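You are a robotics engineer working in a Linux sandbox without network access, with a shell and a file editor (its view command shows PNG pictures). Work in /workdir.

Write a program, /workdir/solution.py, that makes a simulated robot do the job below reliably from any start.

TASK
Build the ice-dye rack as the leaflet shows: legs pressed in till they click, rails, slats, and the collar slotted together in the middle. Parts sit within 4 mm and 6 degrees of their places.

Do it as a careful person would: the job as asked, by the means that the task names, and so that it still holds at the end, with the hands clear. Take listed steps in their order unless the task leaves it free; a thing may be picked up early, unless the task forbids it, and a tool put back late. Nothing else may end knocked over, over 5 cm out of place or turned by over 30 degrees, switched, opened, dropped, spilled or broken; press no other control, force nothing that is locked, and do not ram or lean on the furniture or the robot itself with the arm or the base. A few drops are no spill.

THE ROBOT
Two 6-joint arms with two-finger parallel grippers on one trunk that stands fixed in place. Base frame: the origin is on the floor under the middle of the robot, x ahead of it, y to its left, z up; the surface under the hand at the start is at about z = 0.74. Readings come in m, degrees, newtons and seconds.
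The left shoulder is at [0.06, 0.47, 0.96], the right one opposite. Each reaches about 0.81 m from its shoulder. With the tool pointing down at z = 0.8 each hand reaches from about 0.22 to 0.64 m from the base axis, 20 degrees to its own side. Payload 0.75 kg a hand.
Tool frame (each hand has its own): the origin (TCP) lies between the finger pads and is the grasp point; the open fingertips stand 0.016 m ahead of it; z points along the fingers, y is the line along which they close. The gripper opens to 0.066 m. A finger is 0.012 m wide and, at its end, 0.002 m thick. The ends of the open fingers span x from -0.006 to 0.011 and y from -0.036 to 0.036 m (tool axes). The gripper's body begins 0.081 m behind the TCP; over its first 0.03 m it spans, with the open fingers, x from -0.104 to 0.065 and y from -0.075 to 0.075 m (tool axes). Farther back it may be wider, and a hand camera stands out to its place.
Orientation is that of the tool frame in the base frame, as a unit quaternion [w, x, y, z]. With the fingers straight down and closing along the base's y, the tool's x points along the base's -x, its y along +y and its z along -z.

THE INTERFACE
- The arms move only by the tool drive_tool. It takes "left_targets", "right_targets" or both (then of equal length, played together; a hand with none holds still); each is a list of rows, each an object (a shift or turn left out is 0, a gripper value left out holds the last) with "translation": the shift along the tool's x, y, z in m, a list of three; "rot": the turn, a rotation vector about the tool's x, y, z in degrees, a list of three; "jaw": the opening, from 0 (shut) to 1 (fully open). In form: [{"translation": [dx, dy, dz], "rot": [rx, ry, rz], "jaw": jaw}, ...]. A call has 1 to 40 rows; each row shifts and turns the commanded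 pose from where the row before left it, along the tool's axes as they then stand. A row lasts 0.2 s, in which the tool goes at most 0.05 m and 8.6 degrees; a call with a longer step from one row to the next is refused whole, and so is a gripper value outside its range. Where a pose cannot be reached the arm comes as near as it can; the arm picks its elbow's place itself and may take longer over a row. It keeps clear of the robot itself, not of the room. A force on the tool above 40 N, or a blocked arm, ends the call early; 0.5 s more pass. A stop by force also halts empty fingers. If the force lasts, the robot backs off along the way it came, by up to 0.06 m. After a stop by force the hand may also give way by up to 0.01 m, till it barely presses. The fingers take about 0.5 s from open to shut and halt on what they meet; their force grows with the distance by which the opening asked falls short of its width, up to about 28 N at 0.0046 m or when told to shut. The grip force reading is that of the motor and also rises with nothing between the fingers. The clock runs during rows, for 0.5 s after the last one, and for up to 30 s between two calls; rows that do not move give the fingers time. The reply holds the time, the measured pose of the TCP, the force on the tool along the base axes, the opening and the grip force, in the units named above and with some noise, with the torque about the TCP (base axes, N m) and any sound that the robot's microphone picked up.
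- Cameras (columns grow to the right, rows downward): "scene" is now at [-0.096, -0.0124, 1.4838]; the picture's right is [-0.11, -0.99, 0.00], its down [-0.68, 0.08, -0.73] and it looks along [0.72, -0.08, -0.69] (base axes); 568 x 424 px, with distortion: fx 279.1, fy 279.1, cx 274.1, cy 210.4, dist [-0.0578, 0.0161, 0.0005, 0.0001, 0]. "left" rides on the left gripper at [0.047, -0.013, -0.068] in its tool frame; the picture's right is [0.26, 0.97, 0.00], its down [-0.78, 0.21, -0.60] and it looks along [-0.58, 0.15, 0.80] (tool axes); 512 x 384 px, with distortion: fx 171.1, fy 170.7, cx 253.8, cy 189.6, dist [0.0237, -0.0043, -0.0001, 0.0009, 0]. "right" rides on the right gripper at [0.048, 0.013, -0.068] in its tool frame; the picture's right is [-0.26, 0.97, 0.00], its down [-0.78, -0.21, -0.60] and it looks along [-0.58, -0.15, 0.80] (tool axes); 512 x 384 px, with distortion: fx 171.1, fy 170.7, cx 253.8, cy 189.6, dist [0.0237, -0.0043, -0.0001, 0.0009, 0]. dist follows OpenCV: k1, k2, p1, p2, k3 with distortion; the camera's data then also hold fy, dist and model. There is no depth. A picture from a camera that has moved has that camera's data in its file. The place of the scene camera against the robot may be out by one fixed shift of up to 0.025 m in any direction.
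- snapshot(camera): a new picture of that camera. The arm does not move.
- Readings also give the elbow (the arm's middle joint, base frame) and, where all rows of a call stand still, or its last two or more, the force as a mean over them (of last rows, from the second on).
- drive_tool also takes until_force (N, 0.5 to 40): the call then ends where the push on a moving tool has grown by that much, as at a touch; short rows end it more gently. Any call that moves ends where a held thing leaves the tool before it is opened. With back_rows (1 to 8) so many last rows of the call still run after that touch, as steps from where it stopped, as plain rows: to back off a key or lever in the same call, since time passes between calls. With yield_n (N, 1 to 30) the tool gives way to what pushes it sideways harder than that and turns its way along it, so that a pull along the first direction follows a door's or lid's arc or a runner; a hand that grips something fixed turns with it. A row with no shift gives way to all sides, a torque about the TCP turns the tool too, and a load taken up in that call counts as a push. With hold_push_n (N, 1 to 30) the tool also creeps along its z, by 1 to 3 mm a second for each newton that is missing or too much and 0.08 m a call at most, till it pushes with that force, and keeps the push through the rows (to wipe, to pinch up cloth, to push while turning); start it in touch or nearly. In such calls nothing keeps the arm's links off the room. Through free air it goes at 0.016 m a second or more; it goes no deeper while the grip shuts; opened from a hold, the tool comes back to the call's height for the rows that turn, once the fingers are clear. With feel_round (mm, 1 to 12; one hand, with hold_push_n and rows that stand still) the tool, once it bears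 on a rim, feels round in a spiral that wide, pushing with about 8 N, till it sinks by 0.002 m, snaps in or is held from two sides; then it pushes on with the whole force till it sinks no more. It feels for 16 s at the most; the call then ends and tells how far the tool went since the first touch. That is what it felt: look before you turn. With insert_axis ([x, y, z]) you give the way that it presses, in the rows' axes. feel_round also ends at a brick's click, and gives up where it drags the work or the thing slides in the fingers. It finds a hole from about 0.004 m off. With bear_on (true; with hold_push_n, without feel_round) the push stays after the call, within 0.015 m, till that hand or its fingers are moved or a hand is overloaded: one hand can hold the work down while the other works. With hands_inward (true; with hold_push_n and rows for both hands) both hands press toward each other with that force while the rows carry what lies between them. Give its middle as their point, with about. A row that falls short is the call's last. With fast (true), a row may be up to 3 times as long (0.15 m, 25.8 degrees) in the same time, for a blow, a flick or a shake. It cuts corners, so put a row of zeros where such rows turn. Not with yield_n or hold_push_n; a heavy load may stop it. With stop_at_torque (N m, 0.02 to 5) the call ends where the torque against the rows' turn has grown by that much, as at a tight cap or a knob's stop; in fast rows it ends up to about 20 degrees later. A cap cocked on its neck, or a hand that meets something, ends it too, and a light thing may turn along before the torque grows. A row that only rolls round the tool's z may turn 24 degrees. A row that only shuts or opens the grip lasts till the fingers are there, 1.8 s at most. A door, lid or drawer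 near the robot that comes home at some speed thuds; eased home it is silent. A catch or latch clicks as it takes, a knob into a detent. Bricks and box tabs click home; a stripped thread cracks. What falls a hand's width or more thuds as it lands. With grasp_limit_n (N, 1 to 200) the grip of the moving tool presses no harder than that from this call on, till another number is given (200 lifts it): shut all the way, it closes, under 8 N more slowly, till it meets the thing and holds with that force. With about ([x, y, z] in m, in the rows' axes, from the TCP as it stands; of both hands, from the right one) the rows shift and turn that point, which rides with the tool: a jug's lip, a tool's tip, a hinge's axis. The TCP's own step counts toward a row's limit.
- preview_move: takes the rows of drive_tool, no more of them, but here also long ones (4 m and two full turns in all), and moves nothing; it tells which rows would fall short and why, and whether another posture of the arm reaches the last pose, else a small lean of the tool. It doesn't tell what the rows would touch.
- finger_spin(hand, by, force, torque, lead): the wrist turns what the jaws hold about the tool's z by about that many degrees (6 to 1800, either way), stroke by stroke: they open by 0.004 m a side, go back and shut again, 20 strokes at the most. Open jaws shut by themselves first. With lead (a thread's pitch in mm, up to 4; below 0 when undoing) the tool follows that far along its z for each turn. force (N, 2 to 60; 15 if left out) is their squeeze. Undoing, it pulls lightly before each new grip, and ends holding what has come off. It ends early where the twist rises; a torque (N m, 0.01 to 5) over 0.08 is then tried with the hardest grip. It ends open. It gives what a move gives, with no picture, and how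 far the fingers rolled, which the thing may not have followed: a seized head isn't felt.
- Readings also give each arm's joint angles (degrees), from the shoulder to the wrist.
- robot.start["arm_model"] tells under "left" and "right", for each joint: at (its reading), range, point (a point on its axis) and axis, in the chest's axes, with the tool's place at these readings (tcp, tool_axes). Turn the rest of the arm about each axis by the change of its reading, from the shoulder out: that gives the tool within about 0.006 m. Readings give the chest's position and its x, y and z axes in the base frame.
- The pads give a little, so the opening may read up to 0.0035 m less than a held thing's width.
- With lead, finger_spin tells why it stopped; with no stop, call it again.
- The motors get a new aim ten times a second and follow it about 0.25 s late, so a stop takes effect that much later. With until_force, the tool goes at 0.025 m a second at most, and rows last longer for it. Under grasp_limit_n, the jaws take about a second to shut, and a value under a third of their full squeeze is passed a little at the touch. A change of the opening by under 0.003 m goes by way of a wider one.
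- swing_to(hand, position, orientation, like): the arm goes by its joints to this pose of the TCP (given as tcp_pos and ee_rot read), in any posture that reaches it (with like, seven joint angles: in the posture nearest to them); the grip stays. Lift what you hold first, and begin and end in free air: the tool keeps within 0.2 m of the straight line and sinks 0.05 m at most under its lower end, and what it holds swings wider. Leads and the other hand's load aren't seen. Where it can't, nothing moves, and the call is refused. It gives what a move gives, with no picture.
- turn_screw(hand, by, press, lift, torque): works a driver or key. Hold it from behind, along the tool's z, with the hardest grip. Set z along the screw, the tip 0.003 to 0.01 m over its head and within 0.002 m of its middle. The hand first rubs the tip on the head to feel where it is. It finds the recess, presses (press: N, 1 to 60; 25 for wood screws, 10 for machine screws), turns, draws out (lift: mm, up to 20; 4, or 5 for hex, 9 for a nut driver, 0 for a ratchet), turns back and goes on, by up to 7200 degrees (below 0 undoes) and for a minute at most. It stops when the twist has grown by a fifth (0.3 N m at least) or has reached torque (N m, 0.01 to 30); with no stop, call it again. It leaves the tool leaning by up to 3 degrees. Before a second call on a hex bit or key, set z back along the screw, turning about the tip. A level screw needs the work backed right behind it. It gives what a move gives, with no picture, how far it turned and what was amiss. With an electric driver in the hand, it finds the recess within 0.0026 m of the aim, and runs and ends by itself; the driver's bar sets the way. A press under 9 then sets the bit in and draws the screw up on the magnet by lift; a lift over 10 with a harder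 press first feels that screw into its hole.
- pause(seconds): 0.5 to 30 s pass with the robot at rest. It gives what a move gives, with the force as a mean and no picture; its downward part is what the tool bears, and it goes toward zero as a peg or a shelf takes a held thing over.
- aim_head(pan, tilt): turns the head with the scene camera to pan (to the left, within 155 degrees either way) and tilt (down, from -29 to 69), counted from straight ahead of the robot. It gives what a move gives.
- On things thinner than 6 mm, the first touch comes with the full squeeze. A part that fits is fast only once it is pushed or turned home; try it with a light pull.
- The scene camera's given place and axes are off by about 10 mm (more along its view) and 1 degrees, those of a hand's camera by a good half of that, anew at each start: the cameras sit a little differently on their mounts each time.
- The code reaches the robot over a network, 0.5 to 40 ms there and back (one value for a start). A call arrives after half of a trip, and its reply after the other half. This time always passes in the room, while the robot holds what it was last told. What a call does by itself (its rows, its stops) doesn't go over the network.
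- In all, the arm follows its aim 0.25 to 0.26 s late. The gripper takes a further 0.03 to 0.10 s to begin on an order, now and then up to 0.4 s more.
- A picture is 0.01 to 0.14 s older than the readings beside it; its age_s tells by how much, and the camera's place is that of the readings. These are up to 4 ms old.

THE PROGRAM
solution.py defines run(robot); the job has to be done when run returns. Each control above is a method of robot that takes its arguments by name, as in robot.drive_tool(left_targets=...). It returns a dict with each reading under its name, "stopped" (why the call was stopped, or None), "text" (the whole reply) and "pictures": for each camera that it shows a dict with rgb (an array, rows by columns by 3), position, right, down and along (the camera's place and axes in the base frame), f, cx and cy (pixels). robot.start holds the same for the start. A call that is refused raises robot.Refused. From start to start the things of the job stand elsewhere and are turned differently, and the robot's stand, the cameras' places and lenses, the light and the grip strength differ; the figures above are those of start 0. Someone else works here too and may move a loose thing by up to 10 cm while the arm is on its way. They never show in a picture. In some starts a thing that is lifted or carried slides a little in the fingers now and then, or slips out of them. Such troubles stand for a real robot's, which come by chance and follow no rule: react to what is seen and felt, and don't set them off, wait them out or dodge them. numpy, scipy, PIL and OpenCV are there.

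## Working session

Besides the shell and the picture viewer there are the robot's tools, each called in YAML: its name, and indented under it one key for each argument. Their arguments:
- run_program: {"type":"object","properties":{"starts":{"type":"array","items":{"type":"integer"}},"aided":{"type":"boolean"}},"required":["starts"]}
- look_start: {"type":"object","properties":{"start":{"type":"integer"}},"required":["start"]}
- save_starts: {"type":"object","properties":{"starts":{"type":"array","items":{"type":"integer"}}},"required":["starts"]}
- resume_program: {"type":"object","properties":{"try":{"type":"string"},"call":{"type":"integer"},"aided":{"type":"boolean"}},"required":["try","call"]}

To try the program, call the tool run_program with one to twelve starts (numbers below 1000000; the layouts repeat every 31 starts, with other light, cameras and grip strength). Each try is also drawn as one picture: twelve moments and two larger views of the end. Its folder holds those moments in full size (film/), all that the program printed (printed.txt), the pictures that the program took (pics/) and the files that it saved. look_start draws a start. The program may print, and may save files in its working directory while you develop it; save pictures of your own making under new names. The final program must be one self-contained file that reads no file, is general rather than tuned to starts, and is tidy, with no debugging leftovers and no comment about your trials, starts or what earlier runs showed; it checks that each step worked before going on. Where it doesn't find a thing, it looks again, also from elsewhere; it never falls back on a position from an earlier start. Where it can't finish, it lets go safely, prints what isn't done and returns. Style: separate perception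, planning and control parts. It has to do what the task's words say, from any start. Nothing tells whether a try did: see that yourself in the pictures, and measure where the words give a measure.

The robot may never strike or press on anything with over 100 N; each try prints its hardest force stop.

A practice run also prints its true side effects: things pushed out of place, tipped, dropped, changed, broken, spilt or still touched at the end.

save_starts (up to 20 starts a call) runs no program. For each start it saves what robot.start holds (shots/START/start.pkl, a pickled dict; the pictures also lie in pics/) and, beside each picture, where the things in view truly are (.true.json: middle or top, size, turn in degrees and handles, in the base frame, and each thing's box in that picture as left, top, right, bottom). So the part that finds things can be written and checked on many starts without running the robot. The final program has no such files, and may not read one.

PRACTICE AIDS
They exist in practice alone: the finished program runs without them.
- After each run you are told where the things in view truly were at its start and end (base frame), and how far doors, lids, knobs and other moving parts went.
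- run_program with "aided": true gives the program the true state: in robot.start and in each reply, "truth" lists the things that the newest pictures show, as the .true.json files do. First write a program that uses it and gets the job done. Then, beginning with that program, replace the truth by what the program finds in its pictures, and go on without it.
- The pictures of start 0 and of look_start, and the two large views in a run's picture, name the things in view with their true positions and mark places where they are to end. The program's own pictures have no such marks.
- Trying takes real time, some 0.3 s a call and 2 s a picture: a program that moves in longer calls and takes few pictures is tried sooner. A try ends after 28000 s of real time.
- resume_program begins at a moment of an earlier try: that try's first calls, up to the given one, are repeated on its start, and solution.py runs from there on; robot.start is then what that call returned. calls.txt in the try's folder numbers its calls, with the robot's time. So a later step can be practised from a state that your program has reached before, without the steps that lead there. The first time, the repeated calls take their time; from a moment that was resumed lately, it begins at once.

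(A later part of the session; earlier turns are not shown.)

```bash
cd /workdir && sed -n 1,270p src/g_plan.py
```

```text
# ======================================================================================
# Planning, part 1: where the parts belong, and the ways to hold them
# ======================================================================================
class Seat:
    """A place T for a part, in the frame of base: the pan, or None for the room.

    The part is free above the height entry and guided below the height guided; step counts as on the leaflet.
    """
    PLAY = {'leg': (0.25, 0.25, 0.3, 0.4, 0.4, 90), 'rail': (0.5, 0.5, 0.3, 1.0, 0.2, 0.3), 'slat': (90, 0.4, 0.3, 1.0, 0.3, 0.3),
            'long wall': (90, 90, 0.4, 1.0, 0.3, 90), 'short wall': (90, 90, 0.5, 1.5, 0.5, 90)}

    def __init__(self, kind, T, base=None, step=0, entry=0.0, guided=0.0):
        self.kind, self.T, self.base, self.step, self.entry, self.guided = kind, T, base, step, entry, guided

    def grip(self):
        """How closely the seat fixes its part, as an information matrix in the frame of base."""
        play = np.array(self.PLAY[self.kind])
        return np.linalg.inv(spread(play[:3], play[3:], self.T[:3, :3]))

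    def nearest(self, T):
        """Of the seated poses that look alike, the one that is turned most like T."""
        return min(self.T @ symmetries(self.kind), key=lambda seated: norm(difference(seated, T)[3:]))


def leaflet_seats(pan):
    steps = [('leg', itertools.product((-105, 105), (-68, 68)), 29.5, 0, 13.4, 9),
             ('rail', [(0, -68), (0, 68)], 60.7, 0, 12.3, 7),
             ('slat', [(36 * k, 0) for k in range(-2, 3)], 69.7, 90, 8, 7),
             ('long wall', [(0, -46), (0, 46)], 95.7, 0, 0, 0),
             ('short wall', [(-66, 0), (66, 0)], 95.7, 90, 40, 11)]
    return [Seat(kind, flat_pose(x * MM, y * MM, z * MM, yaw * DEG), pan, step, entry * MM, guided * MM)
            for step, (kind, places, z, yaw, entry, guided) in enumerate(steps, 2) for x, y in places]


@functools.lru_cache(maxsize=None)
def symmetries(kind):
    """The turns that leave a part looking the same."""
    return np.array([flat_pose(0, 0, 0, a * DEG) for a in range(0, 360, 15 if kind == 'leg' else 180)])


class Grasp:
    """The tool's pose T in a part's frame, the direction it comes from, and the width between the fingers in mm.

    Fingers that close from a start askew to T turn the part square to themselves. Each of the slacks
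    is an opening beyond the width, with its price.
    """

    def __init__(self, T, approach, width, cost=0.0, slacks=((22, 0.0), (11, 0.3)), start=None):
        self.T, self.approach, self.width, self.cost, self.slacks = T, approach, width, cost, slacks
        self.start = T if start is None else start

    def askew(self, angle):
        """The same grasp, begun with the tool rolled about the part's length."""
        pivot = apply(self.T, (0.002, 0, 0.008))
        start = pose(pivot, rot(EX * angle)) @ pose(-pivot) @ self.T
        return Grasp(self.T, self.approach, self.width, self.cost + 0.8 + 2 * abs(angle), self.slacks, start)


def grasp_family(approach, closing, width, depth, sites, cost=0.0, **options):
    """Grasps through each site at several leans, with the fingertips' lowest corner depth mm beyond the site."""
    upright = np.array([cross(closing, approach), closing, approach]).T
    for site, lean in itertools.product(sites, np.arange(-45, 46, 15) * DEG):
        R = upright @ rot(EY * lean)
        advance = (depth - 8 * abs(math.sin(lean))) / math.cos(lean)
        origin = np.array(site) + R @ (-2, 0, advance - 16)
        off_centre = norm(np.array(site) - approach * (site @ approach)) / 70
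        yield Grasp(pose(origin * MM, R), approach, width, cost + 0.6 * (lean / (45 * DEG)) ** 2 + 0.7 * off_centre ** 2, **options)


@functools.lru_cache(maxsize=None)
def grasps_for(kind):
    """Every grasp that can set a kind of part down, for each side that it may rest on."""
    def along(places, z=0.0):
        return [np.array([x, 0, z]) for x in sorted({sign * x for x in places for sign in (1, -1)})]

    families = {
        'leg': [(-EZ, EY, 18, 13, [EZ * 8]), (EX, EY, 18, 6.5, [EZ * z for z in (-24, -12, 0, 12)])],
        'slat': [(-EZ, EY, 12, 4, along((0, 20, 40, 52)))],
        'rail': [(-EZ, EY, 18, 4, along((0, 18, 36, 54, 72), -4)), (EZ, EY, 18, 6, along((18, 54))),
                 (EY, EZ, 22, 6, along((18, 54)))],
        'long wall': [(-EZ, EY, 10, 10, along((0, 20, 40), 8)), (EZ, EY, 10, 10, along((0, 45), -8)),
                      (EY, EZ, 40, 3, along((0, 22, 44)))],
        'short wall': [(-EZ, EY, 10, 8, along((0, 15, 30, 58), 10)), (EZ, EY, 10, 10, along((0, 25), -8)),
                       (EY, EZ, 40, 3, along((0, 24)))],
        'pan': [(-EZ, EY, 2.4, 6, [np.array([x, 98.6, 4]) for x in (-60, -30, 0, 30, 60)]),
                (-EZ, EX, 2.4, 6, [np.array([133.5, y, 4]) for y in (-30, 0, 30)])]}
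    return [grasp for family in families[kind] for grasp in grasp_family(*family)]


@functools.lru_cache(maxsize=None)
def picks_for(kind):
    """Adds the grasps for parts that lie across the line of reach and far out: askew, or by a wall's end tooth."""
    grasps = list(grasps_for(kind))
    if kind not in ('leg', 'pan'):
        grasps += [grasp.askew(angle * DEG) for grasp in grasps_for(kind) for angle in (-30, -15, 15, 30)
                   if grasp.approach[2] and grasp.T[:3, 2] @ grasp.approach > 0.8]
    if kind in ('long wall', 'short wall'):
        width, middle, up = (18.35, 80.8, 1) if kind == 'long wall' else (16.35, 59.8, -1)
        sites = [np.array([x, 0, z * up]) for x in (-middle, middle) for z in (10, 14, 17, 21)]
        teeth = grasp_family(EY, EX, width, 3.5, sites, 1.0, slacks=((7, 0.0),))
        grasps += [grasp for grasp in teeth if distance(make_fingers(width + 7), grasp.T, SHAPES[kind], np.eye(4)) > MM]
    return grasps


# ======================================================================================
# Planning, part 2: reach, clearance, and the choice of hands and grasps
# ======================================================================================
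HOVER = 45 * MM
HANDOVER_COST, RELAY_COST, DRAG_COST = 2.0, 2.0, 1.5


class Way:
    """One way for a hand to hold a part at a pose: the grasp, the symmetry it is turned by, the room around it."""

    def __init__(self, hand, grasp, symmetry, cost, opening=0.0):
        self.hand, self.grasp, self.symmetry, self.cost, self.opening = hand, grasp, symmetry, cost, opening

    def tool(self, T):
        return T @ self.symmetry @ self.grasp.T

    def backed_off(self, T, gap):
        """The open hand, gap short of the grasp."""
        return T @ self.symmetry @ self.grasp.start @ pose(-gap * self.grasp.approach @ self.grasp.T[:3, :3])


class Spot:
    """All ways for one hand to hold a part that rests at T. Clearance is worked out only when asked for.

    To pick the part the hand comes straight down; to place it, it also has to reach lift higher.
    """

    def __init__(self, planner, hand, part, T, grasps, lift=None):
        self.planner, self.hand, self.part, self.T, self.grasps = planner, hand, part, T, grasps
        self.turns = symmetries(part.kind)
        frames = T @ self.turns
        held = frames[None] @ np.array([g.T for g in grasps])[:, None]
        self.tools = tools = frames[None] @ np.array([g.start for g in grasps])[:, None] if lift is None else held
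        raised = tools + pose(EZ * (lift or 0.01)) - np.eye(4)
        down = np.array([g.approach for g in grasps]) @ frames[:, 2, :3].T < -0.85 if lift is None else tools[..., 2, 2] < -0.58
        self.costs = np.maximum(planner.strain(hand, tools), planner.strain(hand, raised))
        self.costs[~down | (np.abs(held[..., 2, 1]) > (0.14 if part.kind == 'leg' else 0.5))] = np.inf
        self.bounds, self.known = self.costs.min(1), {}

    def best(self, index):
        """The cheapest clear way with that grasp, or None."""
        if index not in self.known:
            best, grasp = None, self.grasps[index]
            for turn in np.argsort(self.costs[index]):
                cost = self.costs[index, turn]
                if not cost < (best.cost if best else np.inf):
                    break
                for extra, price in grasp.slacks:
                    room = self.planner.room(self.tools[index, turn], min(66, grasp.width + extra), self.part)
                    total = cost + price + 1.5 * ramp(room, 8 * MM, 1.5 * MM)
                    if room > 1.5 * MM and total < (best.cost if best else np.inf):
                        best = Way(self.hand, grasp, self.turns[turn], total, min(66, grasp.width + extra))
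                    if room > 8 * MM:
                        break
            self.known[index] = best
        return self.known[index]


class Held:
    """Stands in for a Spot once the part is in the hand: there is just the one grasp."""

    def __init__(self, hand, grasp):
        self.hand, self.grasps, self.bounds = hand, [grasp], np.zeros(1)

    def best(self, index):
        return Way(self.hand, self.grasps[index], np.eye(4), 0.0)


class Plan:
    """Pick by one way and place by another; with a handover, the part meets the taker at the pose meeting."""

    def __init__(self, cost, part=None, seat=None, pick=None, place=None, taker=None, meeting=None):
        self.cost, self.part, self.seat = cost, part, seat
        self.pick, self.place, self.taker, self.meeting = pick, place, taker, meeting


NO_PLAN = Plan(np.inf)


def cheapest(plans):
    return min(plans, key=lambda plan: plan.cost, default=NO_PLAN)


class Planner:
    SPINE = np.array([[0.002, 0, 0.008, 1], [0, 0, -0.03, 1], [0, 0, -0.105, 1], [0, 0, -0.2, 1]])
    GIRTH = np.array([0.008, 0.026, 0.07, 0.045])

    def __init__(self, belief, gone=(), filled=()):
        """It can suppose that some parts are gone, and that some seats are filled."""
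        self.belief, self.gone, self.filled = belief, gone, filled
        self.mishaps = collections.Counter()

    def strain(self, hand, tools):
        """How awkward tool poses are for an arm; infinite where it can't take them."""
        arm = self.belief.arms[hand]
        q = arm.rough_reading(tools, self.belief.error(hand))
        outward = np.sin(q[..., 1] + arm.UPPER_LEAN) * np.sin(q[..., 0]) * arm.links[0] * np.sign(arm.shoulder[1])
        cost = (ramp(q[..., 2], 62 * DEG, 31 * DEG) ** 2 + ramp(q[..., 4], 35 * DEG, 18 * DEG)
                + 0.3 * (q[..., 3] / math.pi) ** 2 + 0.3 * (q[..., 5] / math.pi) ** 4
                + (hand == 'left') * 3 * ramp(outward, -0.02, 0.02))
        leeway, gap = np.minimum(q - arm.limits[:, 0], arm.limits[:, 1] - q).min(-1), arm.body_gap(q)
        possible = (q[..., 2] > 31 * DEG) & (q[..., 4] > 18 * DEG) & (leeway > 1.5 * DEG) & (gap > 4 * MM)
        return np.where(possible, cost + 1.5 * ramp(leeway, 7 * DEG, 1.5 * DEG) + 1.5 * ramp(gap, 25 * MM, 4 * MM), np.inf)

    def gap_to_things(self, shape, T, without, beyond):
        """The gap between a shape and everything on the table; the table and the board count a little farther."""
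        belief = self.belief
        lowest = float((shape.wire @ T[2, :3]).min() + T[2, 3])
        gap = min(beyond, lowest - TABLE + 6 * MM)
        bodies = [(part.shape, belief.pose(part), 0) for part in belief.things() if part not in (*without, *self.gone)]
        bodies += [(SHAPES[seat.kind], self.goal(seat), 0) for seat in self.filled]
        if not belief.board.lost:
            board = belief.pose(belief.board)
            bodies += [(belief.board.shape, board, 6 * MM), (FITTINGS, board, 3 * MM), (LEAFLET, board, -10 * MM)]
        for other, placed, grace in bodies:
            if lowest - (other.corners @ placed[2, :3]).max() - placed[2, 3] < beyond:
                gap = min(gap, distance(shape, T, other, placed, beyond - min(grace, 0)) + grace)
        return gap

    def room(self, tool, opening, part):
        return self.gap_to_things(make_gripper(round(opening)), tool, [part], 9 * MM)

    def goal(self, seat):
        """Where a part has to go. A short wall goes where the long walls' slots really are."""
        T = self.belief.pose(seat.base) @ seat.T
        walls = [self.belief.pose(wall) for wall in self.belief.of_kind('long wall') if wall.seat]
        if seat.kind == 'short wall' and seat.base and len(walls) == 2:
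            slots = [min((apply(inv(T) @ wall, EX * x) for x in (-0.066, 0.066)), key=norm) for wall in walls]
            a, b = sorted(slots, key=lambda slot: slot[0])
            return T @ flat_pose(*(a + b)[:2] / 2, 0, math.atan2(b[1] - a[1], b[0] - a[0]))
        return T

    def off_seat(self, part, seat):
        """The distance and the angle between a part and its seat."""
        own = inv(self.belief.pose(seat.base) @ seat.T) @ self.belief.pose(part)
        if part.kind == 'leg':
            return norm(own[:3, 3]), angle_between(own[:3, 2], EZ)
        sides = [pose(R=rot(EX * k * math.pi / 2)) for k in range(4 if part.kind == 'slat' else 1)]
        return norm(own[:3, 3]), min(norm(rotvec((own @ side @ turn)[:3, :3])) for side in sides for turn in symmetries(part.kind))

    def can_ease(self, part, seat):
        """Whether a part is so near its seat that it can be slid there without being lifted out."""
        x, y, z = apply(inv(self.belief.pose(seat.base) @ seat.T), self.belief.pose(part)[:3, 3]) / MM
        along, across, above = {'slat': (20, 1.8, 3.5), 'long wall': (12, 8, 4), 'short wall': (10, 10, 17)}.get(part.kind, (0, 0, 0))
        return not part.lost and abs(x) < along and abs(y) < across and abs(z) < above and self.off_seat(part, seat)[1] < 9 * DEG

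    def over_pan(self, part):
        centre = apply(inv(self.belief.pose(self.belief.pan)), self.belief.pose(part)[:3, 3])
        return (np.abs(centre[:2]) < self.belief.pan.shape.half[:2]).all()

    def spots(self, part, T=None):
        return [Spot(self, hand, part, self.belief.pose(part) if T is None else T, picks_for(part.kind)) for hand in HANDS]

    def choose(self, parts, seat):
        """The cheapest plan that brings one of the parts to the seat, or nearer to it."""
        sources, best = {part: self.spots(part) for part in parts}, NO_PLAN
        for method, worth_trying in ((self.direct, 0), (self.transfer, HANDOVER_COST), (self.relay, RELAY_COST + 2), (self.detour, 9)):
            for part in parts:
                if best.cost > worth_trying:
                    plan = copy.copy(method(part, sources[part], seat))
                    plan.cost += (part.sightings < 2) + 2 * self.covered(part)
                    best = cheapest([best, plan])
        return best
```

```bash
cd /workdir && sed -n 271,520p src/g_plan.py; cat src/h_control.py
```

```text
    def covered(self, part):
        """Whether another loose part lies on this one."""
        T = self.belief.pose(part)
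        return any(distance(part.shape, shifted(T, EZ * 0.01), other.shape, self.belief.pose(other)) < -2 * MM
                   for other in self.belief.loose() if self.belief.pose(other)[2, 3] > T[2, 3] + 3 * MM)

    def easiest_pick(self, part):
        """A clear way to take a part, or None."""
        options = [(spot.bounds[i] + spot.grasps[i].cost, spot, i) for spot in self.spots(part) for i in np.flatnonzero(np.isfinite(spot.bounds))]
        return next(filter(None, (spot.best(i) for _, spot, i in sorted(options, key=lambda option: option[0]))), None)

    def make_room(self, part):
        """A plan that takes away a loose part that keeps the hands from this one."""
        belief = self.belief
        others = [other for other in belief.loose() if other is not part]
        way = Planner(belief, gone=others).easiest_pick(part)
        if not way:
            return NO_PLAN
        hand, T = make_gripper(round(way.opening)), way.backed_off(belief.pose(part), 0)
        return cheapest(self.aside(other, self.spots(other), belief.pose(other)[:2, 3], [apply(T, hand.wire)])
                        for other in others if distance(hand, T, other.shape, belief.pose(other)) < 5 * MM)

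    def shut_in(self, seats):
        """The loose parts that no hand could take any more once the seats before theirs are filled."""
        loose = self.belief.loose()
        steps = {seat.kind: seat.step for seat in seats}
        return [part for part in loose if part.kind in steps and not
                Planner(self.belief, loose, [seat for seat in seats if seat.step < steps[part.kind]]).easiest_pick(part)]

    def direct(self, part, sources, seat):
        """The cheapest plan in which one hand takes the part from one of the sources to the seat."""
        best = NO_PLAN
        for source in sources:
            target = Spot(self, source.hand, part, self.goal(seat), source.grasps, seat.entry + 0.008)
            prices = np.array([g.cost + self.mishaps[part, g] for g in source.grasps])
            bounds = source.bounds + target.bounds + prices
            for index in np.argsort(bounds):
                if not bounds[index] < best.cost:
                    break
                place = target.best(index)
                pick = place and source.best(index)
                if pick and pick.cost + place.cost + prices[index] < best.cost:
                    best = Plan(pick.cost + place.cost + prices[index], part, seat, pick, place)
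        return best

    def transfer(self, part, sources, seat):
        """As direct, or by way of the other hand."""
        best = self.direct(part, sources, seat)
        for source in sources:
            if best.cost > HANDOVER_COST:
                target = Spot(self, OTHER[source.hand], part, self.goal(seat), grasps_for(part.kind), seat.entry + 0.008)
                best = self._by_handover(part, source, target, seat, best)
        return best

    def relay(self, part, sources, seat, method=None):
        """A plan that stands the part where a new grasp takes it on to the seat; its cost is that of both moves."""
        places = self.free_places(part, np.eye(3), (0.38, self.goal(seat)[1, 3] / 2))
        return self._by_way_of(places, part, sources, seat, method or self.direct, self.direct)

    def detour(self, part, sources, seat):
        """As relay, but the part changes hands on the way there, or is laid down on any side and changes hands later."""
        near = 0.40, math.copysign(0.28, self.belief.pose(part)[1, 3])
        laid = [self._by_way_of(self.free_places(part, R, near), part, sources, seat, self.direct, self.transfer) for R in RESTING[part.kind]]
        return cheapest(laid + [self.relay(part, sources, seat, self.transfer)])

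    def _by_way_of(self, places, part, sources, seat, there, onward):
        best, least = NO_PLAN, RELAY_COST + HANDOVER_COST * (self.transfer in (there, onward))
        for price, place in itertools.islice(places, 14):
            if least + 2 * price > best.cost - 1.5 * (least > RELAY_COST):
                break
            first = there(part, sources, place)
            if RELAY_COST + price + first.cost < best.cost:
                first.cost += RELAY_COST + price + onward(part, self.spots(part, place.T), seat).cost
                best = cheapest([best, first])
        return best

    def aside(self, part, sources, near, keep_out=()):
        """A plan that sets the part down on the board close to near, upright if that can be."""
        keep_out = [apply(self.belief.pose(self.belief.pan), self.belief.pan.shape.corners), *keep_out]
        for R in RESTING[part.kind]:
            best = NO_PLAN
            for price, place in itertools.islice(self.free_places(part, R, near, keep_out), 25):
                if price > best.cost:
                    break
                plan = self.direct(part, sources, place)
                if price + plan.cost < best.cost:
                    best = Plan(price + plan.cost, part, place, plan.pick, plan.place)
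            if best.pick:
                return best
        return NO_PLAN

    def free_places(self, part, R, near, keep_out=()):
        """Prices and seats, cheapest first, at which the part, turned by R, rests on the board or in the pan."""
        belief, cell, origin = self.belief, 0.004, np.array([0.1, -0.8])
        board, pan = belief.pose(belief.board), belief.pose(belief.pan)

        def cover(outlines):
            mask = np.zeros((400, 200), np.uint8)
            for points in outlines:
                cv2.fillConvexPoly(mask, cv2.convexHull(np.round((points[:, :2] - origin) / cell).astype(np.int32)), 1)
            return mask

        def depth(mask, points):
            return sample(cv2.distanceTransform(mask, cv2.DIST_L2, 3), (points - origin) / cell) * cell

        outlines = [apply(board, hull) for hull in FITTINGS.hulls + LEAFLET.hulls] + [apply(pan, hull) for hull in belief.pan.shape.hulls[:-1]]
        outlines += [apply(belief.pose(p), p.shape.corners) for p in belief.things() if p not in (part, belief.pan)]
        length, width, height = np.abs(R) @ part.shape.half
        x, y, yaw = (a.ravel() for a in np.meshgrid(np.arange(0.25, 0.72, 0.012), np.arange(-0.56, 0.5, 0.012),
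                                                    np.arange(0, 180, 15 if length > width else 180) * DEG))
        centres = np.c_[x, y]
        spines = centres[:, None] + np.c_[np.cos(yaw), np.sin(yaw)][:, None] * np.linspace(-1, 1, 9)[:, None] * (length - width)
        clear = depth(1 - cover(outlines + list(keep_out)), spines).min(1) - width
        borne = depth(cover([apply(board, belief.board.shape.corners)]), spines[:, 1:-1]).min(1) > width + 0.006
        prices = 1.5 * ramp(clear, 0.035, 0.012) + 2 * np.linalg.norm(centres - near, axis=1)
        prices[~borne | (clear < 0.012)] = np.inf
        while np.isfinite(prices.min()):
            i = prices.argmin()
            in_pan = (np.abs(apply(inv(pan), (x[i], y[i], pan[2, 3]))) < belief.pan.shape.half).all()
            floor = pan[2, 3] + PAN_FLOOR if in_pan else pan[2, 3] - belief.pan.shape.half[2]
            yield prices[i], Seat(part.kind, flat_pose(x[i], y[i], floor + height, yaw[i]) @ pose(R=R))
            prices[(np.linalg.norm(centres - centres[i], axis=1) < 0.04) & (np.abs(wrap(2 * (yaw - yaw[i]))) < 70 * DEG)] = np.inf

    def in_the_way(self, T):
        """The loose parts that the pan would sweep up on its way to T."""
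        belief = self.belief
        stations = [blend(belief.pose(belief.pan), T, share) for share in (0.25, 0.5, 0.75, 1)]
        return [part for part in belief.loose()
                if min(distance(part.shape, belief.pose(part), belief.pan.shape, at) for at in stations) < 8 * MM]

    def pan_place(self, seats):
        """Where on the board the pan should stand so that the arms reach its open seats with ease."""
        belief, pan = self.belief, self.belief.pan
        now, board = belief.pose(pan), belief.pose(belief.board)
        supply = {kind: 'left' if sum(belief.pose(p)[1, 3] for p in belief.loose(kind)) > 0 else 'right' for kind in COUNTS}

        def effort(T, seat):
            part, grasps = belief.of_kind(seat.kind)[0], grasps_for(seat.kind)[:7 if seat.kind == 'leg' else None]
            prices = np.array([grasp.cost for grasp in grasps])
            return min(8, *((Spot(self, hand, part, T @ seat.T, grasps, seat.entry + 0.008).bounds + prices).min()
                            + 1.2 * (hand != supply[seat.kind]) for hand in HANDS))

        best = sum(effort(now, seat) for seat in seats), now
        for shift in itertools.product(np.arange(-0.18, 0.1, 0.02), np.arange(-0.12, 0.13, 0.015), [0]):
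            T = shifted(now, shift)
            on_board = (np.abs(apply(inv(board) @ T, pan.shape.corners)[:, :2]) < belief.board.shape.half[:2] + 0.008).all()
            if on_board and T[0, 3] < 0.52 and all(distance(pan.shape, blend(now, T, share), FITTINGS, board) > least
                                                  for share, least in ((1, 6 * MM), (0.5, 0))):
                cost = DRAG_COST + 8 * norm(shift) + len(self.in_the_way(T)) * 0.7 + sum(effort(T, seat) for seat in seats)
                best = min(best, (cost, T), key=lambda item: item[0])
        return best[1]

    def _by_handover(self, part, source, target, seat, best):
        givers, takers = np.flatnonzero(np.isfinite(source.bounds)), np.flatnonzero(np.isfinite(target.bounds))
        if not len(givers) or not len(takers):
            return best
        turns = symmetries(part.kind)
        a = (np.array([source.grasps[i].T for i in givers]) @ self.SPINE.T)[:, :3]
        b = (turns[None] @ np.array([target.grasps[i].T for i in takers])[:, None] @ self.SPINE.T)[..., :3, :]
        apart = np.linalg.norm(a[:, None, None, :, :, None] - b[None, :, :, :, None, :], axis=3)
        apart = (apart - self.GIRTH[:, None] - self.GIRTH).min((-1, -2))
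        prices = [np.array([spot.bounds[i] + spot.grasps[i].cost + self.mishaps[part, spot.grasps[i]] for i in rows])
                  for spot, rows in ((source, givers), (target, takers))]
        bounds = HANDOVER_COST + prices[0][:, None, None] + prices[1][None, :, None] + 1.5 * ramp(apart, 0.04, 0.0)
        bounds[apart < -0.006] = np.inf
        checks = 0
        for flat in np.argsort(bounds, axis=None):
            i, j, k = np.unravel_index(flat, bounds.shape)
            if not bounds[i, j, k] < best.cost or checks > 250:
                break
            pick = source.best(givers[i])
            place = pick and target.best(takers[j])
            if not place:
                continue
            cost = bounds[i, j, k] + pick.cost - source.bounds[givers[i]] + place.cost - target.bounds[takers[j]]
            taker = Way(target.hand, place.grasp, turns[k], 0.0, place.grasp.width + 20)
            if cost < best.cost:
                checks += 1
                price, meeting = self._meeting(part, pick, taker)
                if cost + price < best.cost:
                    best = Plan(cost + price, part, seat, pick, place, taker, meeting)
        return best

    def _meeting(self, part, giver, taker):
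        """The price and the pose of the best place in the air at which both hands can hold the part."""
        held, coming = giver.grasp.T, taker.tool(np.eye(4))
        side = unit(held[:3, 2] - coming[:3, 2]) * (-1 if giver.hand == 'left' else 1)
        common = held[:3, 2] + coming[:3, 2]
        common = unit(common if norm(common) > 0.05 else cross(side, held[:3, 1] + 0.01))
        if norm(cross(side, common)) < 0.9:
            return np.inf, None
        frame = np.array([cross(side, -common), side, -common])
        poses = np.array([pose((x, 0, 0.97), rot(EY * -pitch * DEG) @ frame) for x in (0.34, 0.4) for pitch in (0, 25, 50, 75)])
        backed = taker.backed_off(np.eye(4), HOVER)
        costs = self.strain(giver.hand, poses @ held) + np.maximum(*(self.strain(taker.hand, poses @ T) for T in (coming, backed)))
        if not np.isfinite(costs.min()):
            return np.inf, None
        shapes = make_gripper(round(giver.grasp.width + 20)), make_gripper(round(taker.opening))
        leaving = shifted(held, -HOVER / 2 * giver.grasp.approach)
        gap = min(distance(shapes[0], A, shapes[1], B, 0.03)
                  for A, B in ((held, coming), (held, blend(coming, backed, 0.5)), (leaving, coming)))
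        return (np.inf if gap < 7 * MM else costs.min() + 1.5 * ramp(gap, 0.025, 0.007)), poses[costs.argmin()]

    def viewpoints(self, point, reach):
        """Hands and tool poses whose camera looks at a point from reach away: the easiest, then unlike ones."""
        options = []
        for hand, turn, pitch in itertools.product(HANDS, (0, -60, 60), (-15, 0, 15, 30)):
            arm = self.belief.arms[hand]
            heading = math.atan2(*(point - arm.shoulder)[1::-1]) + turn * DEG
            R = rot(EZ * heading) @ rot(EY * -pitch * DEG) @ TOOL_DOWN
            camera = pose(R=R) @ arm.mount
            T = pose(point - camera[:3, 2] * reach - camera[:3, 3], R)
            options.append([float(self.strain(hand, T)) + (pitch + 15) / 40 + abs(turn) / 300, hand, T, heading])
        while True:
            best = min(options, key=lambda option: option[0])
            if not np.isfinite(best[0]):
                return
            if self.gap_to_things(make_gripper(66), best[2], [], 0.03) > 0.025:
                yield best[1], best[2]
                for option in options:
                    option[0] += 1.5 * ramp(abs(wrap(option[3] - best[3])), 70 * DEG, 0)
            best[0] = np.inf

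    def route(self, hand, q_goal):
        """Joint readings that lead a hand and its load to q_goal, raised on the way as far as needed."""
        belief = self.belief
        arm, q_now, error = belief.arms[hand], belief.q[hand], belief.error(hand)
        bodies = [(make_gripper(2 * round(belief.gap[hand] / MM / 2)), np.eye(4))]
        bodies += [(part.shape, part.local) for part in belief.parts if part.parent == hand and not part.lost]
        other = make_gripper(66), belief.pose(OTHER[hand])
        count = int(np.clip(np.abs(q_goal - q_now).max() / (6 * DEG), 3, 16))
        best = np.inf, None
        for lift in np.array([0, 3, 6, 10, 14, 19, 25]) * DEG:
            corners = [arm.raised(q_now, lift), arm.raised(q_goal, lift)]
            cost = lift / DEG * 0.01
            for q in np.linspace(*corners, count + 1)[1:-1]:
                tool = arm.true_pose(q, error)[0]
                gap = min(min(self.gap_to_things(shape, tool @ T, [], 0.03), distance(shape, tool @ T, *other, 0.03))
                          for shape, T in bodies)
                cost += ramp(gap, 0.028, -0.01) ** 2 * 5
                if cost > best[0]:
                    break
            best = min(best, (cost, corners * int(lift > 0) + [q_goal]), key=lambda item: item[0])
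            if best[0] < lift / DEG * 0.01 + 0.03:
                break
        return best[1]


# ======================================================================================
# Control, part 1: soft joints, with friction fed forward and the rest corrected from the readings
# ======================================================================================
FULL_OPENING = 66.0


class Stopped(Exception):
    """The robot ended a move early."""


class Motion:
    """Drives the hands to true poses. Openings are in mm."""
    LAG_MIDDLE = np.array([0, -1.05, -0.4, 0, 0.05, 0]) * DEG
    LAG_SWING = np.array([0.15, 1.05, 0.35, 0.17, 0.2, 0.17]) * DEG
    STIFFNESS = np.array([43, 265, 227, 10.4, 37, 10.4])

    def __init__(self, robot, belief):
        self.robot, self.belief = robot, belief
        self.sounds, self.pops = [], []
        self.reply = robot.start
        self.aim = {hand: read_pose(robot.start, hand) for hand in HANDS}
        self.adrift = set(HANDS)
        self.goal = dict(belief.q)
        self.side = {hand: np.zeros(6) for hand in HANDS}
        self.trim = {hand: np.zeros(6) for hand in HANDS}

    def _rows_to(self, hand, extra=0.0):
        """Rows that take the command to where it brings the joints to their goal, and extra beyond."""
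        lag = self.LAG_MIDDLE + self.LAG_SWING * self.side[hand] + self.trim[hand]
        start, end, rows = self.aim[hand], self.belief.arms[hand].forward(self.goal[hand] + lag + extra), []
        span = difference(end, start)
        count = max(1, math.ceil(max(norm(span[:3]) / 0.048, norm(span[3:]) / (8.4 * DEG))))
        for i in range(count):
            reached = blend(start, end, (i + 1) / count)
            step, self.aim[hand] = inv(self.aim[hand]) @ reached, reached
            rows.append({'translation': step[:3, 3].tolist(), 'rot': (rotvec(step[:3, :3]) / DEG).tolist()})
        return rows

    def _rows_along(self, hand, path, pace):
        """Rows through a list of joint readings, at about pace metres a row."""
        arm, rows = self.belief.arms[hand], []
        for q in path:
            poses = [arm.forward(between) for between in np.linspace(self.goal[hand], q, 4)]
            spans = [difference(b, a) for a, b in zip(poses, poses[1:])]
            count = max(1, math.ceil(3 * max(max(norm(s[:3]) / pace, norm(s[3:]) / (7.5 * DEG)) for s in spans)))
            for between in np.linspace(self.goal[hand], q, count + 1)[1:]:
                self.side[hand] = (self.side[hand] + (between - self.goal[hand]) / (0.5 * DEG)).clip(-1, 1)
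                self.goal[hand] = between
                rows += self._rows_to(hand)
        return rows

    def send(self, rows):
        """Plays each hand's rows."""
        count = max(map(len, rows.values()))
        for first in range(0, count, 40):
            targets = {hand + '_targets': (own + [{}] * count)[first:min(count, first + 40)] for hand, own in rows.items()}
            self._heed(self.robot.drive_tool(**targets), rows)

    def _heed(self, reply, hands):
        """Takes in the reply to a move. After one that ended early, the commands stand about where the hands are."""
        self.reply = reply
        self.belief.read(reply)
        heard = re.findall(r'\w+', str(reply.get('heard', '')))
        self.sounds += heard
        if 'pop' in heard:
            self.pops.append(min((self.belief.pose(hand)[:3, 3] for hand in hands), key=lambda point: point[2]))
        trouble = reply['stopped'] or next((key for key in reply if 'out of reach' in key), None)
        if trouble:
            for hand in HANDS if reply['stopped'] else hands:
                self.aim[hand] = read_pose(reply, hand)
                self.adrift.add(hand)
                self._stand(hand)
            raise Stopped(trouble)

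    def anchor(self, hand):
        """Rows are steps from a commanded pose that is never told. Where it is in doubt, a swing in free air sets it anew."""
        if hand in self.adrift or np.abs(self.goal[hand] - self.belief.q[hand]).max() > 3 * DEG:
            x, y, z, w = Rotation.from_matrix(self.aim[hand][:3, :3]).as_quat().tolist()
            with contextlib.suppress(self.robot.Refused):
                self._heed(self.robot.swing_to(hand=hand, position=self.aim[hand][:3, 3].tolist(), orientation=[w, x, y, z],
                                               like=list(self.reply[hand + '_joint angles'])), [hand])
                self.adrift.discard(hand)

    def _stand(self, hand):
        self.goal[hand], self.side[hand], self.trim[hand] = self.belief.q[hand], np.zeros(6), np.zeros(6)

    def follow(self, paths, opening=None, rest=1, pace=0.04):
        """Takes one hand or both through lists of joint readings."""
        rows = {hand: self._rows_along(hand, path, pace) + [{}] * rest for hand, path in paths.items()}
        if opening is not None:
            for own in rows.values():
                own[len(own) // 2] = dict(own[len(own) // 2], jaw=min(1.0, opening / FULL_OPENING))
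        self.send(rows)

    def joints(self, hand, T):
        return self.belief.arms[hand].reading_for(T, self.belief.error(hand))

    def line(self, hand, T, opening=None, rest=0, pace=0.015):
        """A straight move."""
        start = self.belief.arms[hand].true_pose(self.goal[hand], self.belief.error(hand))[0]
        count = max(1, math.ceil(norm(T[:3, 3] - start[:3, 3]) / pace))
        self.follow({hand: [self.joints(hand, blend(start, T, (i + 1) / count)) for i in range(count)]}, opening, rest)

    def steer(self, hand, T, rest=0):
        """A short move that also makes up for half of what the joints missed of the last one."""
        self.trim[hand] = (self.trim[hand] + 0.5 * (self.goal[hand] - self.belief.q[hand])).clip(-1.2 * DEG, 1.2 * DEG)
        self.line(hand, T, rest=rest)

    def upthrust(self, hand):
        return self.reply[hand + '_ft_force'][2]

    def forget_trim(self, hand):
        self.trim[hand] = np.zeros(6)

    def bear(self, hand, force, point):
        """Pushes straight down through a point with about force newtons, until the hand's next move."""
        _, axes, points = self.belief.arms[hand].chain(self.goal[hand] + self.belief.error(hand)[Arm.OFFSETS])
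        self.send({hand: self._rows_to(hand, -force * cross(axes, point - points)[:, 2] / self.STIFFNESS) + [{}]})

    def relax(self, hand):
        """Takes the command back to where the hand is, so that it pushes nothing."""
        self._stand(hand)
        self.send({hand: self._rows_to(hand)})

    def grip(self, hand, opening):
        """Sets the fingers and returns the opening that they reach."""
        self.send({hand: [{'jaw': min(1.0, opening / FULL_OPENING)}]})
        return self.belief.gap[hand] / MM

    def rest(self, hand, rows=1):
        self.send({hand: [{}] * rows})
```

```bash
cd /workdir && cat src/i_skills.py
```

```text
# ======================================================================================
# Control, part 2: taking, handing over, lowering and letting go
# ======================================================================================
def tool_pose(hand, x, y, z, inward=0, pitch=0):
    """A pose on the hand's own side, with the fingers turned inward and pitched forward from straight down."""
    side = 1 if hand == 'left' else -1
    return pose((x, side * y, z), rot(EZ * -side * inward * DEG) @ rot(EY * -pitch * DEG) @ TOOL_DOWN)


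def differs(A, B, shift, turn):
    """Whether two poses differ by more than so many mm or degrees."""
    change = difference(A, B)
    return norm(change[:3]) > shift * MM or norm(change[3:]) > turn * DEG


class Approach:
    """A hand's way to a goal. tool(level) is its pose level short of the goal; points() ride with the tool.

    The soft joints are most exact in small steps that all go one way, so it never steps back.
    An upward force of more than TOUCH newtons is more than their friction accounts for.
    """
    TOUCH = 5.0

    def __init__(self, motion, hand, tool, points):
        self.motion, self.hand, self.tool, self.points = motion, hand, tool, points
        self.level, self.up = 0.0, unit((tool(1) - tool(0.5))[:3, 3])

    def _offsets(self):
        return apply(self.motion.belief.pose(self.hand), self.points()) - apply(self.tool(self.level), self.points())

    def height(self):
        return self.level + float((self._offsets() @ self.up).mean())

    def beside(self):
        return float(np.linalg.norm(cross(self._offsets(), self.up), axis=1).max())

    def jump(self, level, opening=None):
        self.level = level
        self.motion.line(self.hand, self.tool(level), opening, rest=1)

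    def creep(self, low, step=3 * MM, slack=np.inf):
        """Steps on to the level low, and till the hand is within slack of it. Returns False at a touch."""
        stalls = 0
        while stalls < 5 and (self.level > low or self.height() > low + slack):
            height = self.height()
            self.level = min(self.level, max(low, min(self.level, height) - step, height - step - 4 * MM))
            self.motion.steer(self.hand, self.tool(self.level))
            if self.motion.upthrust(self.hand) * self.up[2] > self.TOUCH:
                return False
            stalls = stalls + 1 if self.height() > height - 0.5 * MM else 0
        return True

    def settle(self, tolerance, tries=3):
        """Steers on the spot till the hand is in line."""
        for _ in range(tries):
            if self.beside() > tolerance:
                self.level = min(self.level, self.height())
                self.motion.steer(self.hand, self.tool(self.level))
        return self.beside() <= tolerance


class Skills:
    PARKED = (0.40, 0.398, 1.0, 12)
    PUSHES = {'leg': (4, 7, 10, 13, 16, 19), 'rail': (3,), 'slat': (), 'long wall': (), 'short wall': (2, 4)}

    def __init__(self, belief, eyes, planner, motion):
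        self.belief, self.eyes, self.planner, self.motion = belief, eyes, planner, motion
        self.grasp = None

    # ---- moving --------------------------------------------------------------------
    def travel(self, hand, T, opening=None, rest=1):
        self.motion.anchor(hand)
        self.motion.forget_trim(hand)
        self.motion.follow({hand: self.planner.route(hand, self.motion.joints(hand, T))}, opening, rest)
        self.motion.anchor(hand)

    def park(self, *hands):
        for hand in sorted(hands, key=lambda hand: -self.belief.pose(hand)[2, 3]):
            T = tool_pose(hand, *self.PARKED)
            if differs(self.belief.pose(hand), T, 40, 25):
                self.travel(hand, T, rest=0)

    def visit(self, hand, T):
        """Takes an open hand to a place to look from."""
        self.park(OTHER[hand])
        self.travel(hand, T, FULL_OPENING, rest=2)

    def lift(self, hand, height, pace=0.015):
        self.motion.forget_trim(hand)
        self.motion.line(hand, shifted(self.belief.pose(hand), EZ * height), pace=pace)

    def recover(self):
        """After a stop: sees what is still held, frees the other fingers, and lifts low hands clear."""
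        belief = self.belief
        self.motion.rest(HANDS[0], 3)
        part = belief.held()
        holder = part.parent if part and self.still_held(part) else None
        for hand in sorted(HANDS, key=lambda hand: hand == holder):
            if hand != holder:
                self.motion.grip(hand, belief.gap[hand] / MM + 12)
            if belief.pose(hand)[2, 3] < 0.93:
                self.lift(hand, 0.06)

    # ---- taking --------------------------------------------------------------------
    def take(self, part, way):
        """Closes a hand on the part, looking twice on the way. Fails if the part isn't as the plan had it."""
        belief, motion, hand = self.belief, self.motion, way.hand
        planned = belief.pose(part)

        def tool(gap):
            return way.backed_off(belief.pose(part), gap)

        def as_planned():
            self.eyes.look(hand, part)
            return not part.lost and not differs(belief.pose(part), planned, 12, 10)

        wide = next((o for o in (FULL_OPENING, 48) if o > way.opening and self.planner.room(tool(0.06), o, part) > 8 * MM), way.opening)
        self.travel(hand, tool(0.07), wide)
        if not as_planned():
            return False
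        approach = Approach(motion, hand, tool, lambda: [EZ * 0.012])
        approach.jump(0.026, way.opening)
        if as_planned():
            if approach.creep(0.014, 6 * MM):
                approach.settle((way.opening - way.grasp.width) * MM / 5)
                approach.creep(0, 5 * MM, slack=2.5 * MM)
            if abs(approach.height()) < 4.5 * MM and approach.beside() < 4.5 * MM:
                excess = motion.grip(hand, 0) - way.grasp.width
                if -5 < excess < 2:
                    return True
                motion.grip(hand, way.opening)
                if excess < 0 and part.parent not in HANDS:
                    belief.mislay(part)
            belief.loosen(part, belief.wander(part))
            self.planner.mishaps[part, way.grasp] += 0.7
        motion.forget_trim(hand)
        motion.line(hand, way.backed_off(planned, 0.07))
        return False

    def hold(self, part, way):
        """The closed fingers centre and square the part; along them it stays as it was."""
        belief, grasp = self.belief, way.grasp
        change = difference(inv(belief.pose(way.hand)) @ way.backed_off(belief.pose(part), 0), np.eye(4))
        local = nudged(np.eye(4), change * (1, 0, 1, 0, 1, 0)) @ inv(way.symmetry @ grasp.T)
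        arm, unsure = lever(local[:3, 3]), 1 if grasp.start is grasp.T else 2.5
        doubt = spread(np.array([1.0, 0.2, unsure]), np.array([0.5, 1.5 * unsure, 0.3]))
        belief.put(part, local, arm @ doubt @ arm.T, way.hand)
        part.seat = None
        self.grasp = Grasp(inv(local), way.symmetry[:3, :3] @ grasp.approach, grasp.width, slacks=grasp.slacks)

    def holding(self, part):
        """The held part as a source for the planner."""
        self.grasp.T = self.grasp.start = inv(part.local)
        return [Held(part.parent, self.grasp)]

    def still_held(self, part):
        """Whether the fingers still stand on the part; if not, it counts as lost below the hand."""
        if part.parent in HANDS and self.belief.gap[part.parent] / MM < self.grasp.width - 5:
            self.belief.mislay(part)
        return part.parent in HANDS

    def pick_up(self, part, way):
        self.park(OTHER[way.hand])
        if not self.take(part, way):
            return False
        self.hold(part, way)
        self.lift(way.hand, 0.06, pace=0.012)
        return self.still_held(part)

    def hand_over(self, part, plan):
        belief, motion, giver, grasp = self.belief, self.motion, part.parent, self.grasp
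        self.travel(giver, plan.meeting @ inv(part.local))
        motion.steer(giver, plan.meeting @ inv(part.local), rest=2)
        belief.loosen(part, 0.1 * belief.wander(part))
        self.eyes.look(giver, part)
        if self.still_held(part) and self.take(part, plan.taker):
            away = -belief.pose(part)[:3, :3] @ grasp.approach
            self.hold(part, plan.taker)
            motion.grip(giver, grasp.width + grasp.slacks[0][0])
            motion.forget_trim(giver)
            motion.line(giver, shifted(belief.pose(giver), away * 0.06))
            self.park(giver)
        else:
            self.planner.mishaps[part, plan.taker.grasp] += 0.3
            self.park(plan.taker.hand)

    def drag_pan(self, plan):
        """Pinches the pan's rim and slides the pan over the board."""
        belief, motion, pan, hand = self.belief, self.motion, self.belief.pan, plan.pick.hand
        self.park(OTHER[hand])
        if not self.take(pan, plan.pick):
            return
        start, way = belief.pose(hand), (plan.seat.T - belief.pose(pan))[:3, 3] * (1, 1, 0)
        with contextlib.suppress(Stopped):
            motion.line(hand, shifted(start, way + EZ * MM), pace=0.006, rest=1)
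        motion.relax(hand)
        belief.shift(pan, shifted(belief.pose(pan), (belief.pose(hand) - start)[:3, 3] * (1, 1, 0)))
        belief.loosen(pan, belief.wander(pan))
        motion.grip(hand, plan.pick.opening)
        self.lift(hand, 0.09)

    # ---- placing -------------------------------------------------------------------
    def way_down(self, part, way, seat, offset=np.zeros(6)):
        """The held part's way into a seat. Once it is guided, it takes what guides it along to the right place."""
        def tool(height):
            T = blend(self.belief.pose(seat.base) @ seat.T, self.planner.goal(seat), ramp(height, 4 * MM, 11 * MM))
            return nudged(T @ way.symmetry, offset + np.r_[EZ * height, 0, 0, 0]) @ inv(part.local)

        return Approach(self.motion, way.hand, tool, lambda: apply(part.local, part.shape.corners))

    def lower(self, part, way, seat, offset):
        """Lines the part up over its seat and lets it down. If it doesn't get home, it is lifted clear again."""
        belief, motion, hand = self.belief, self.motion, way.hand
        approach = self.way_down(part, way, seat, offset)
        hover = approach.tool(seat.entry + HOVER)
        self.travel(hand, hover)
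        belief.loosen(part, 0.1 * belief.wander(part))
        self.eyes.look(hand, belief.pan, part)
        if not self.still_held(part) or belief.pan.lost or differs(approach.tool(seat.entry + HOVER), hover, 25, 8):
            return False
        approach.jump(seat.entry + 0.021)
        if not seat.base:
            approach.creep(0, 6 * MM, slack=2 * MM)
            return self.still_held(part)
        self.eyes.look(hand, belief.pan)
        with contextlib.suppress(Stopped):
            if (self.fit if seat.entry else self.stand)(part, seat, approach):
                return self.still_held(part)
        motion.relax(hand)
        self.lift(hand, seat.entry + 0.015 - approach.height(), pace=0.008)
        return False

    def stand(self, part, seat, approach):
        """Brings a part that nothing guides down onto its place; a few times over, if it comes out beside it."""
        for tolerance in np.array([0.9, 1.1, 1.3, 2.0]) * MM:
            if approach.creep(4 * MM):
                approach.settle(tolerance, 2)
                approach.creep(MM, slack=2 * MM)
            if approach.beside() < tolerance or approach.height() > 5 * MM:
                break
            if tolerance < 2 * MM:
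                approach.jump(0.016)
        return approach.height() < 5 * MM and approach.beside() < 2.5 * MM

    def fit(self, part, seat, approach):
        """Lets a part down into what guides it, and home. Returns whether it got there."""
        self.motion.sounds.clear()
        if approach.creep(seat.entry + 3 * MM):
            if not approach.settle(1.3 * MM) and not approach.settle(3 * MM, 1):
                return False
            free = approach.creep(3 * MM)
            if part.kind == 'leg' and approach.height() < seat.guided:
                approach.jump(-2 * MM)
            elif free:
                approach.settle(1.5 * MM, 2)
                approach.creep(-1.5 * MM, slack=2.7 * MM)
        return self.press(part, seat, approach)

    def press(self, part, seat, approach):
        """Pushes a part harder and harder, as far as its kind allows, till it is home: a leg, till it clicks."""
        def home(slack):
            return 'snap' in self.motion.sounds if part.kind == 'leg' else approach.height() < slack

        for force in self.PUSHES[part.kind]:
            if home(3 * MM) or (force > 7 and approach.height() > seat.guided):
                break
            self.motion.bear(part.parent, force, self.belief.pose(part)[:3, 3])
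        return home(seat.guided)

    def ease_in(self, part, way, seat):
        """Takes a part that sits nearly right and slides it into place. Returns how it is held, or None."""
        self.park(OTHER[way.hand])
        if self.take(part, way):
            symmetry = inv(seat.T) @ seat.nearest(inv(self.belief.pose(seat.base)) @ self.belief.pose(part))
            self.hold(part, way)
            way = Way(way.hand, self.grasp, symmetry, 0.0, way.opening)
            approach = self.way_down(part, way, seat)
            approach.level = approach.height()
            with contextlib.suppress(Stopped):
                approach.creep(MM)
                approach.settle(0.9 * MM, 6)
                self.press(part, seat, approach)
            return way

    def release(self, part, way, seat):
        """Lets go, draws the hand up, and looks whether the part has settled where it should."""
        belief, motion, hand = self.belief, self.motion, way.hand
        motion.relax(hand)
        belief.attach(part, seat.base)
        belief.loosen(part, 0.1 * belief.wander(part))
        belief.loosen(belief.pan, 0.02 * belief.wander(belief.pan))
        if seat.base:
            part.seat = seat
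            belief.pin(part, seat.base, seat.nearest(part.local), seat.grip())
        motion.grip(hand, way.opening)
        self.lift(hand, 0.06)
        motion.follow({hand: []}, FULL_OPENING, rest=2)
        return self.eyes.look(hand, belief.pan, part)

    def let_go(self, part):
        """The last resort for a part with no place to go: it is lowered where the hand parks, and let go of."""
        hand = part.parent
        self.park(hand)
        bodies = (part.shape, part.local), (make_gripper(66), np.eye(4))
        with contextlib.suppress(Stopped):
            for _ in range(20):
                gap = min(self.planner.gap_to_things(shape, self.belief.pose(hand) @ T, [], 0.06) for shape, T in bodies)
                if gap < 0.012:
                    break
                self.lift(hand, 0.008 - gap)
        self.motion.grip(hand, FULL_OPENING)
        self.belief.mislay(part)
        self.lift(hand, 0.08)
```

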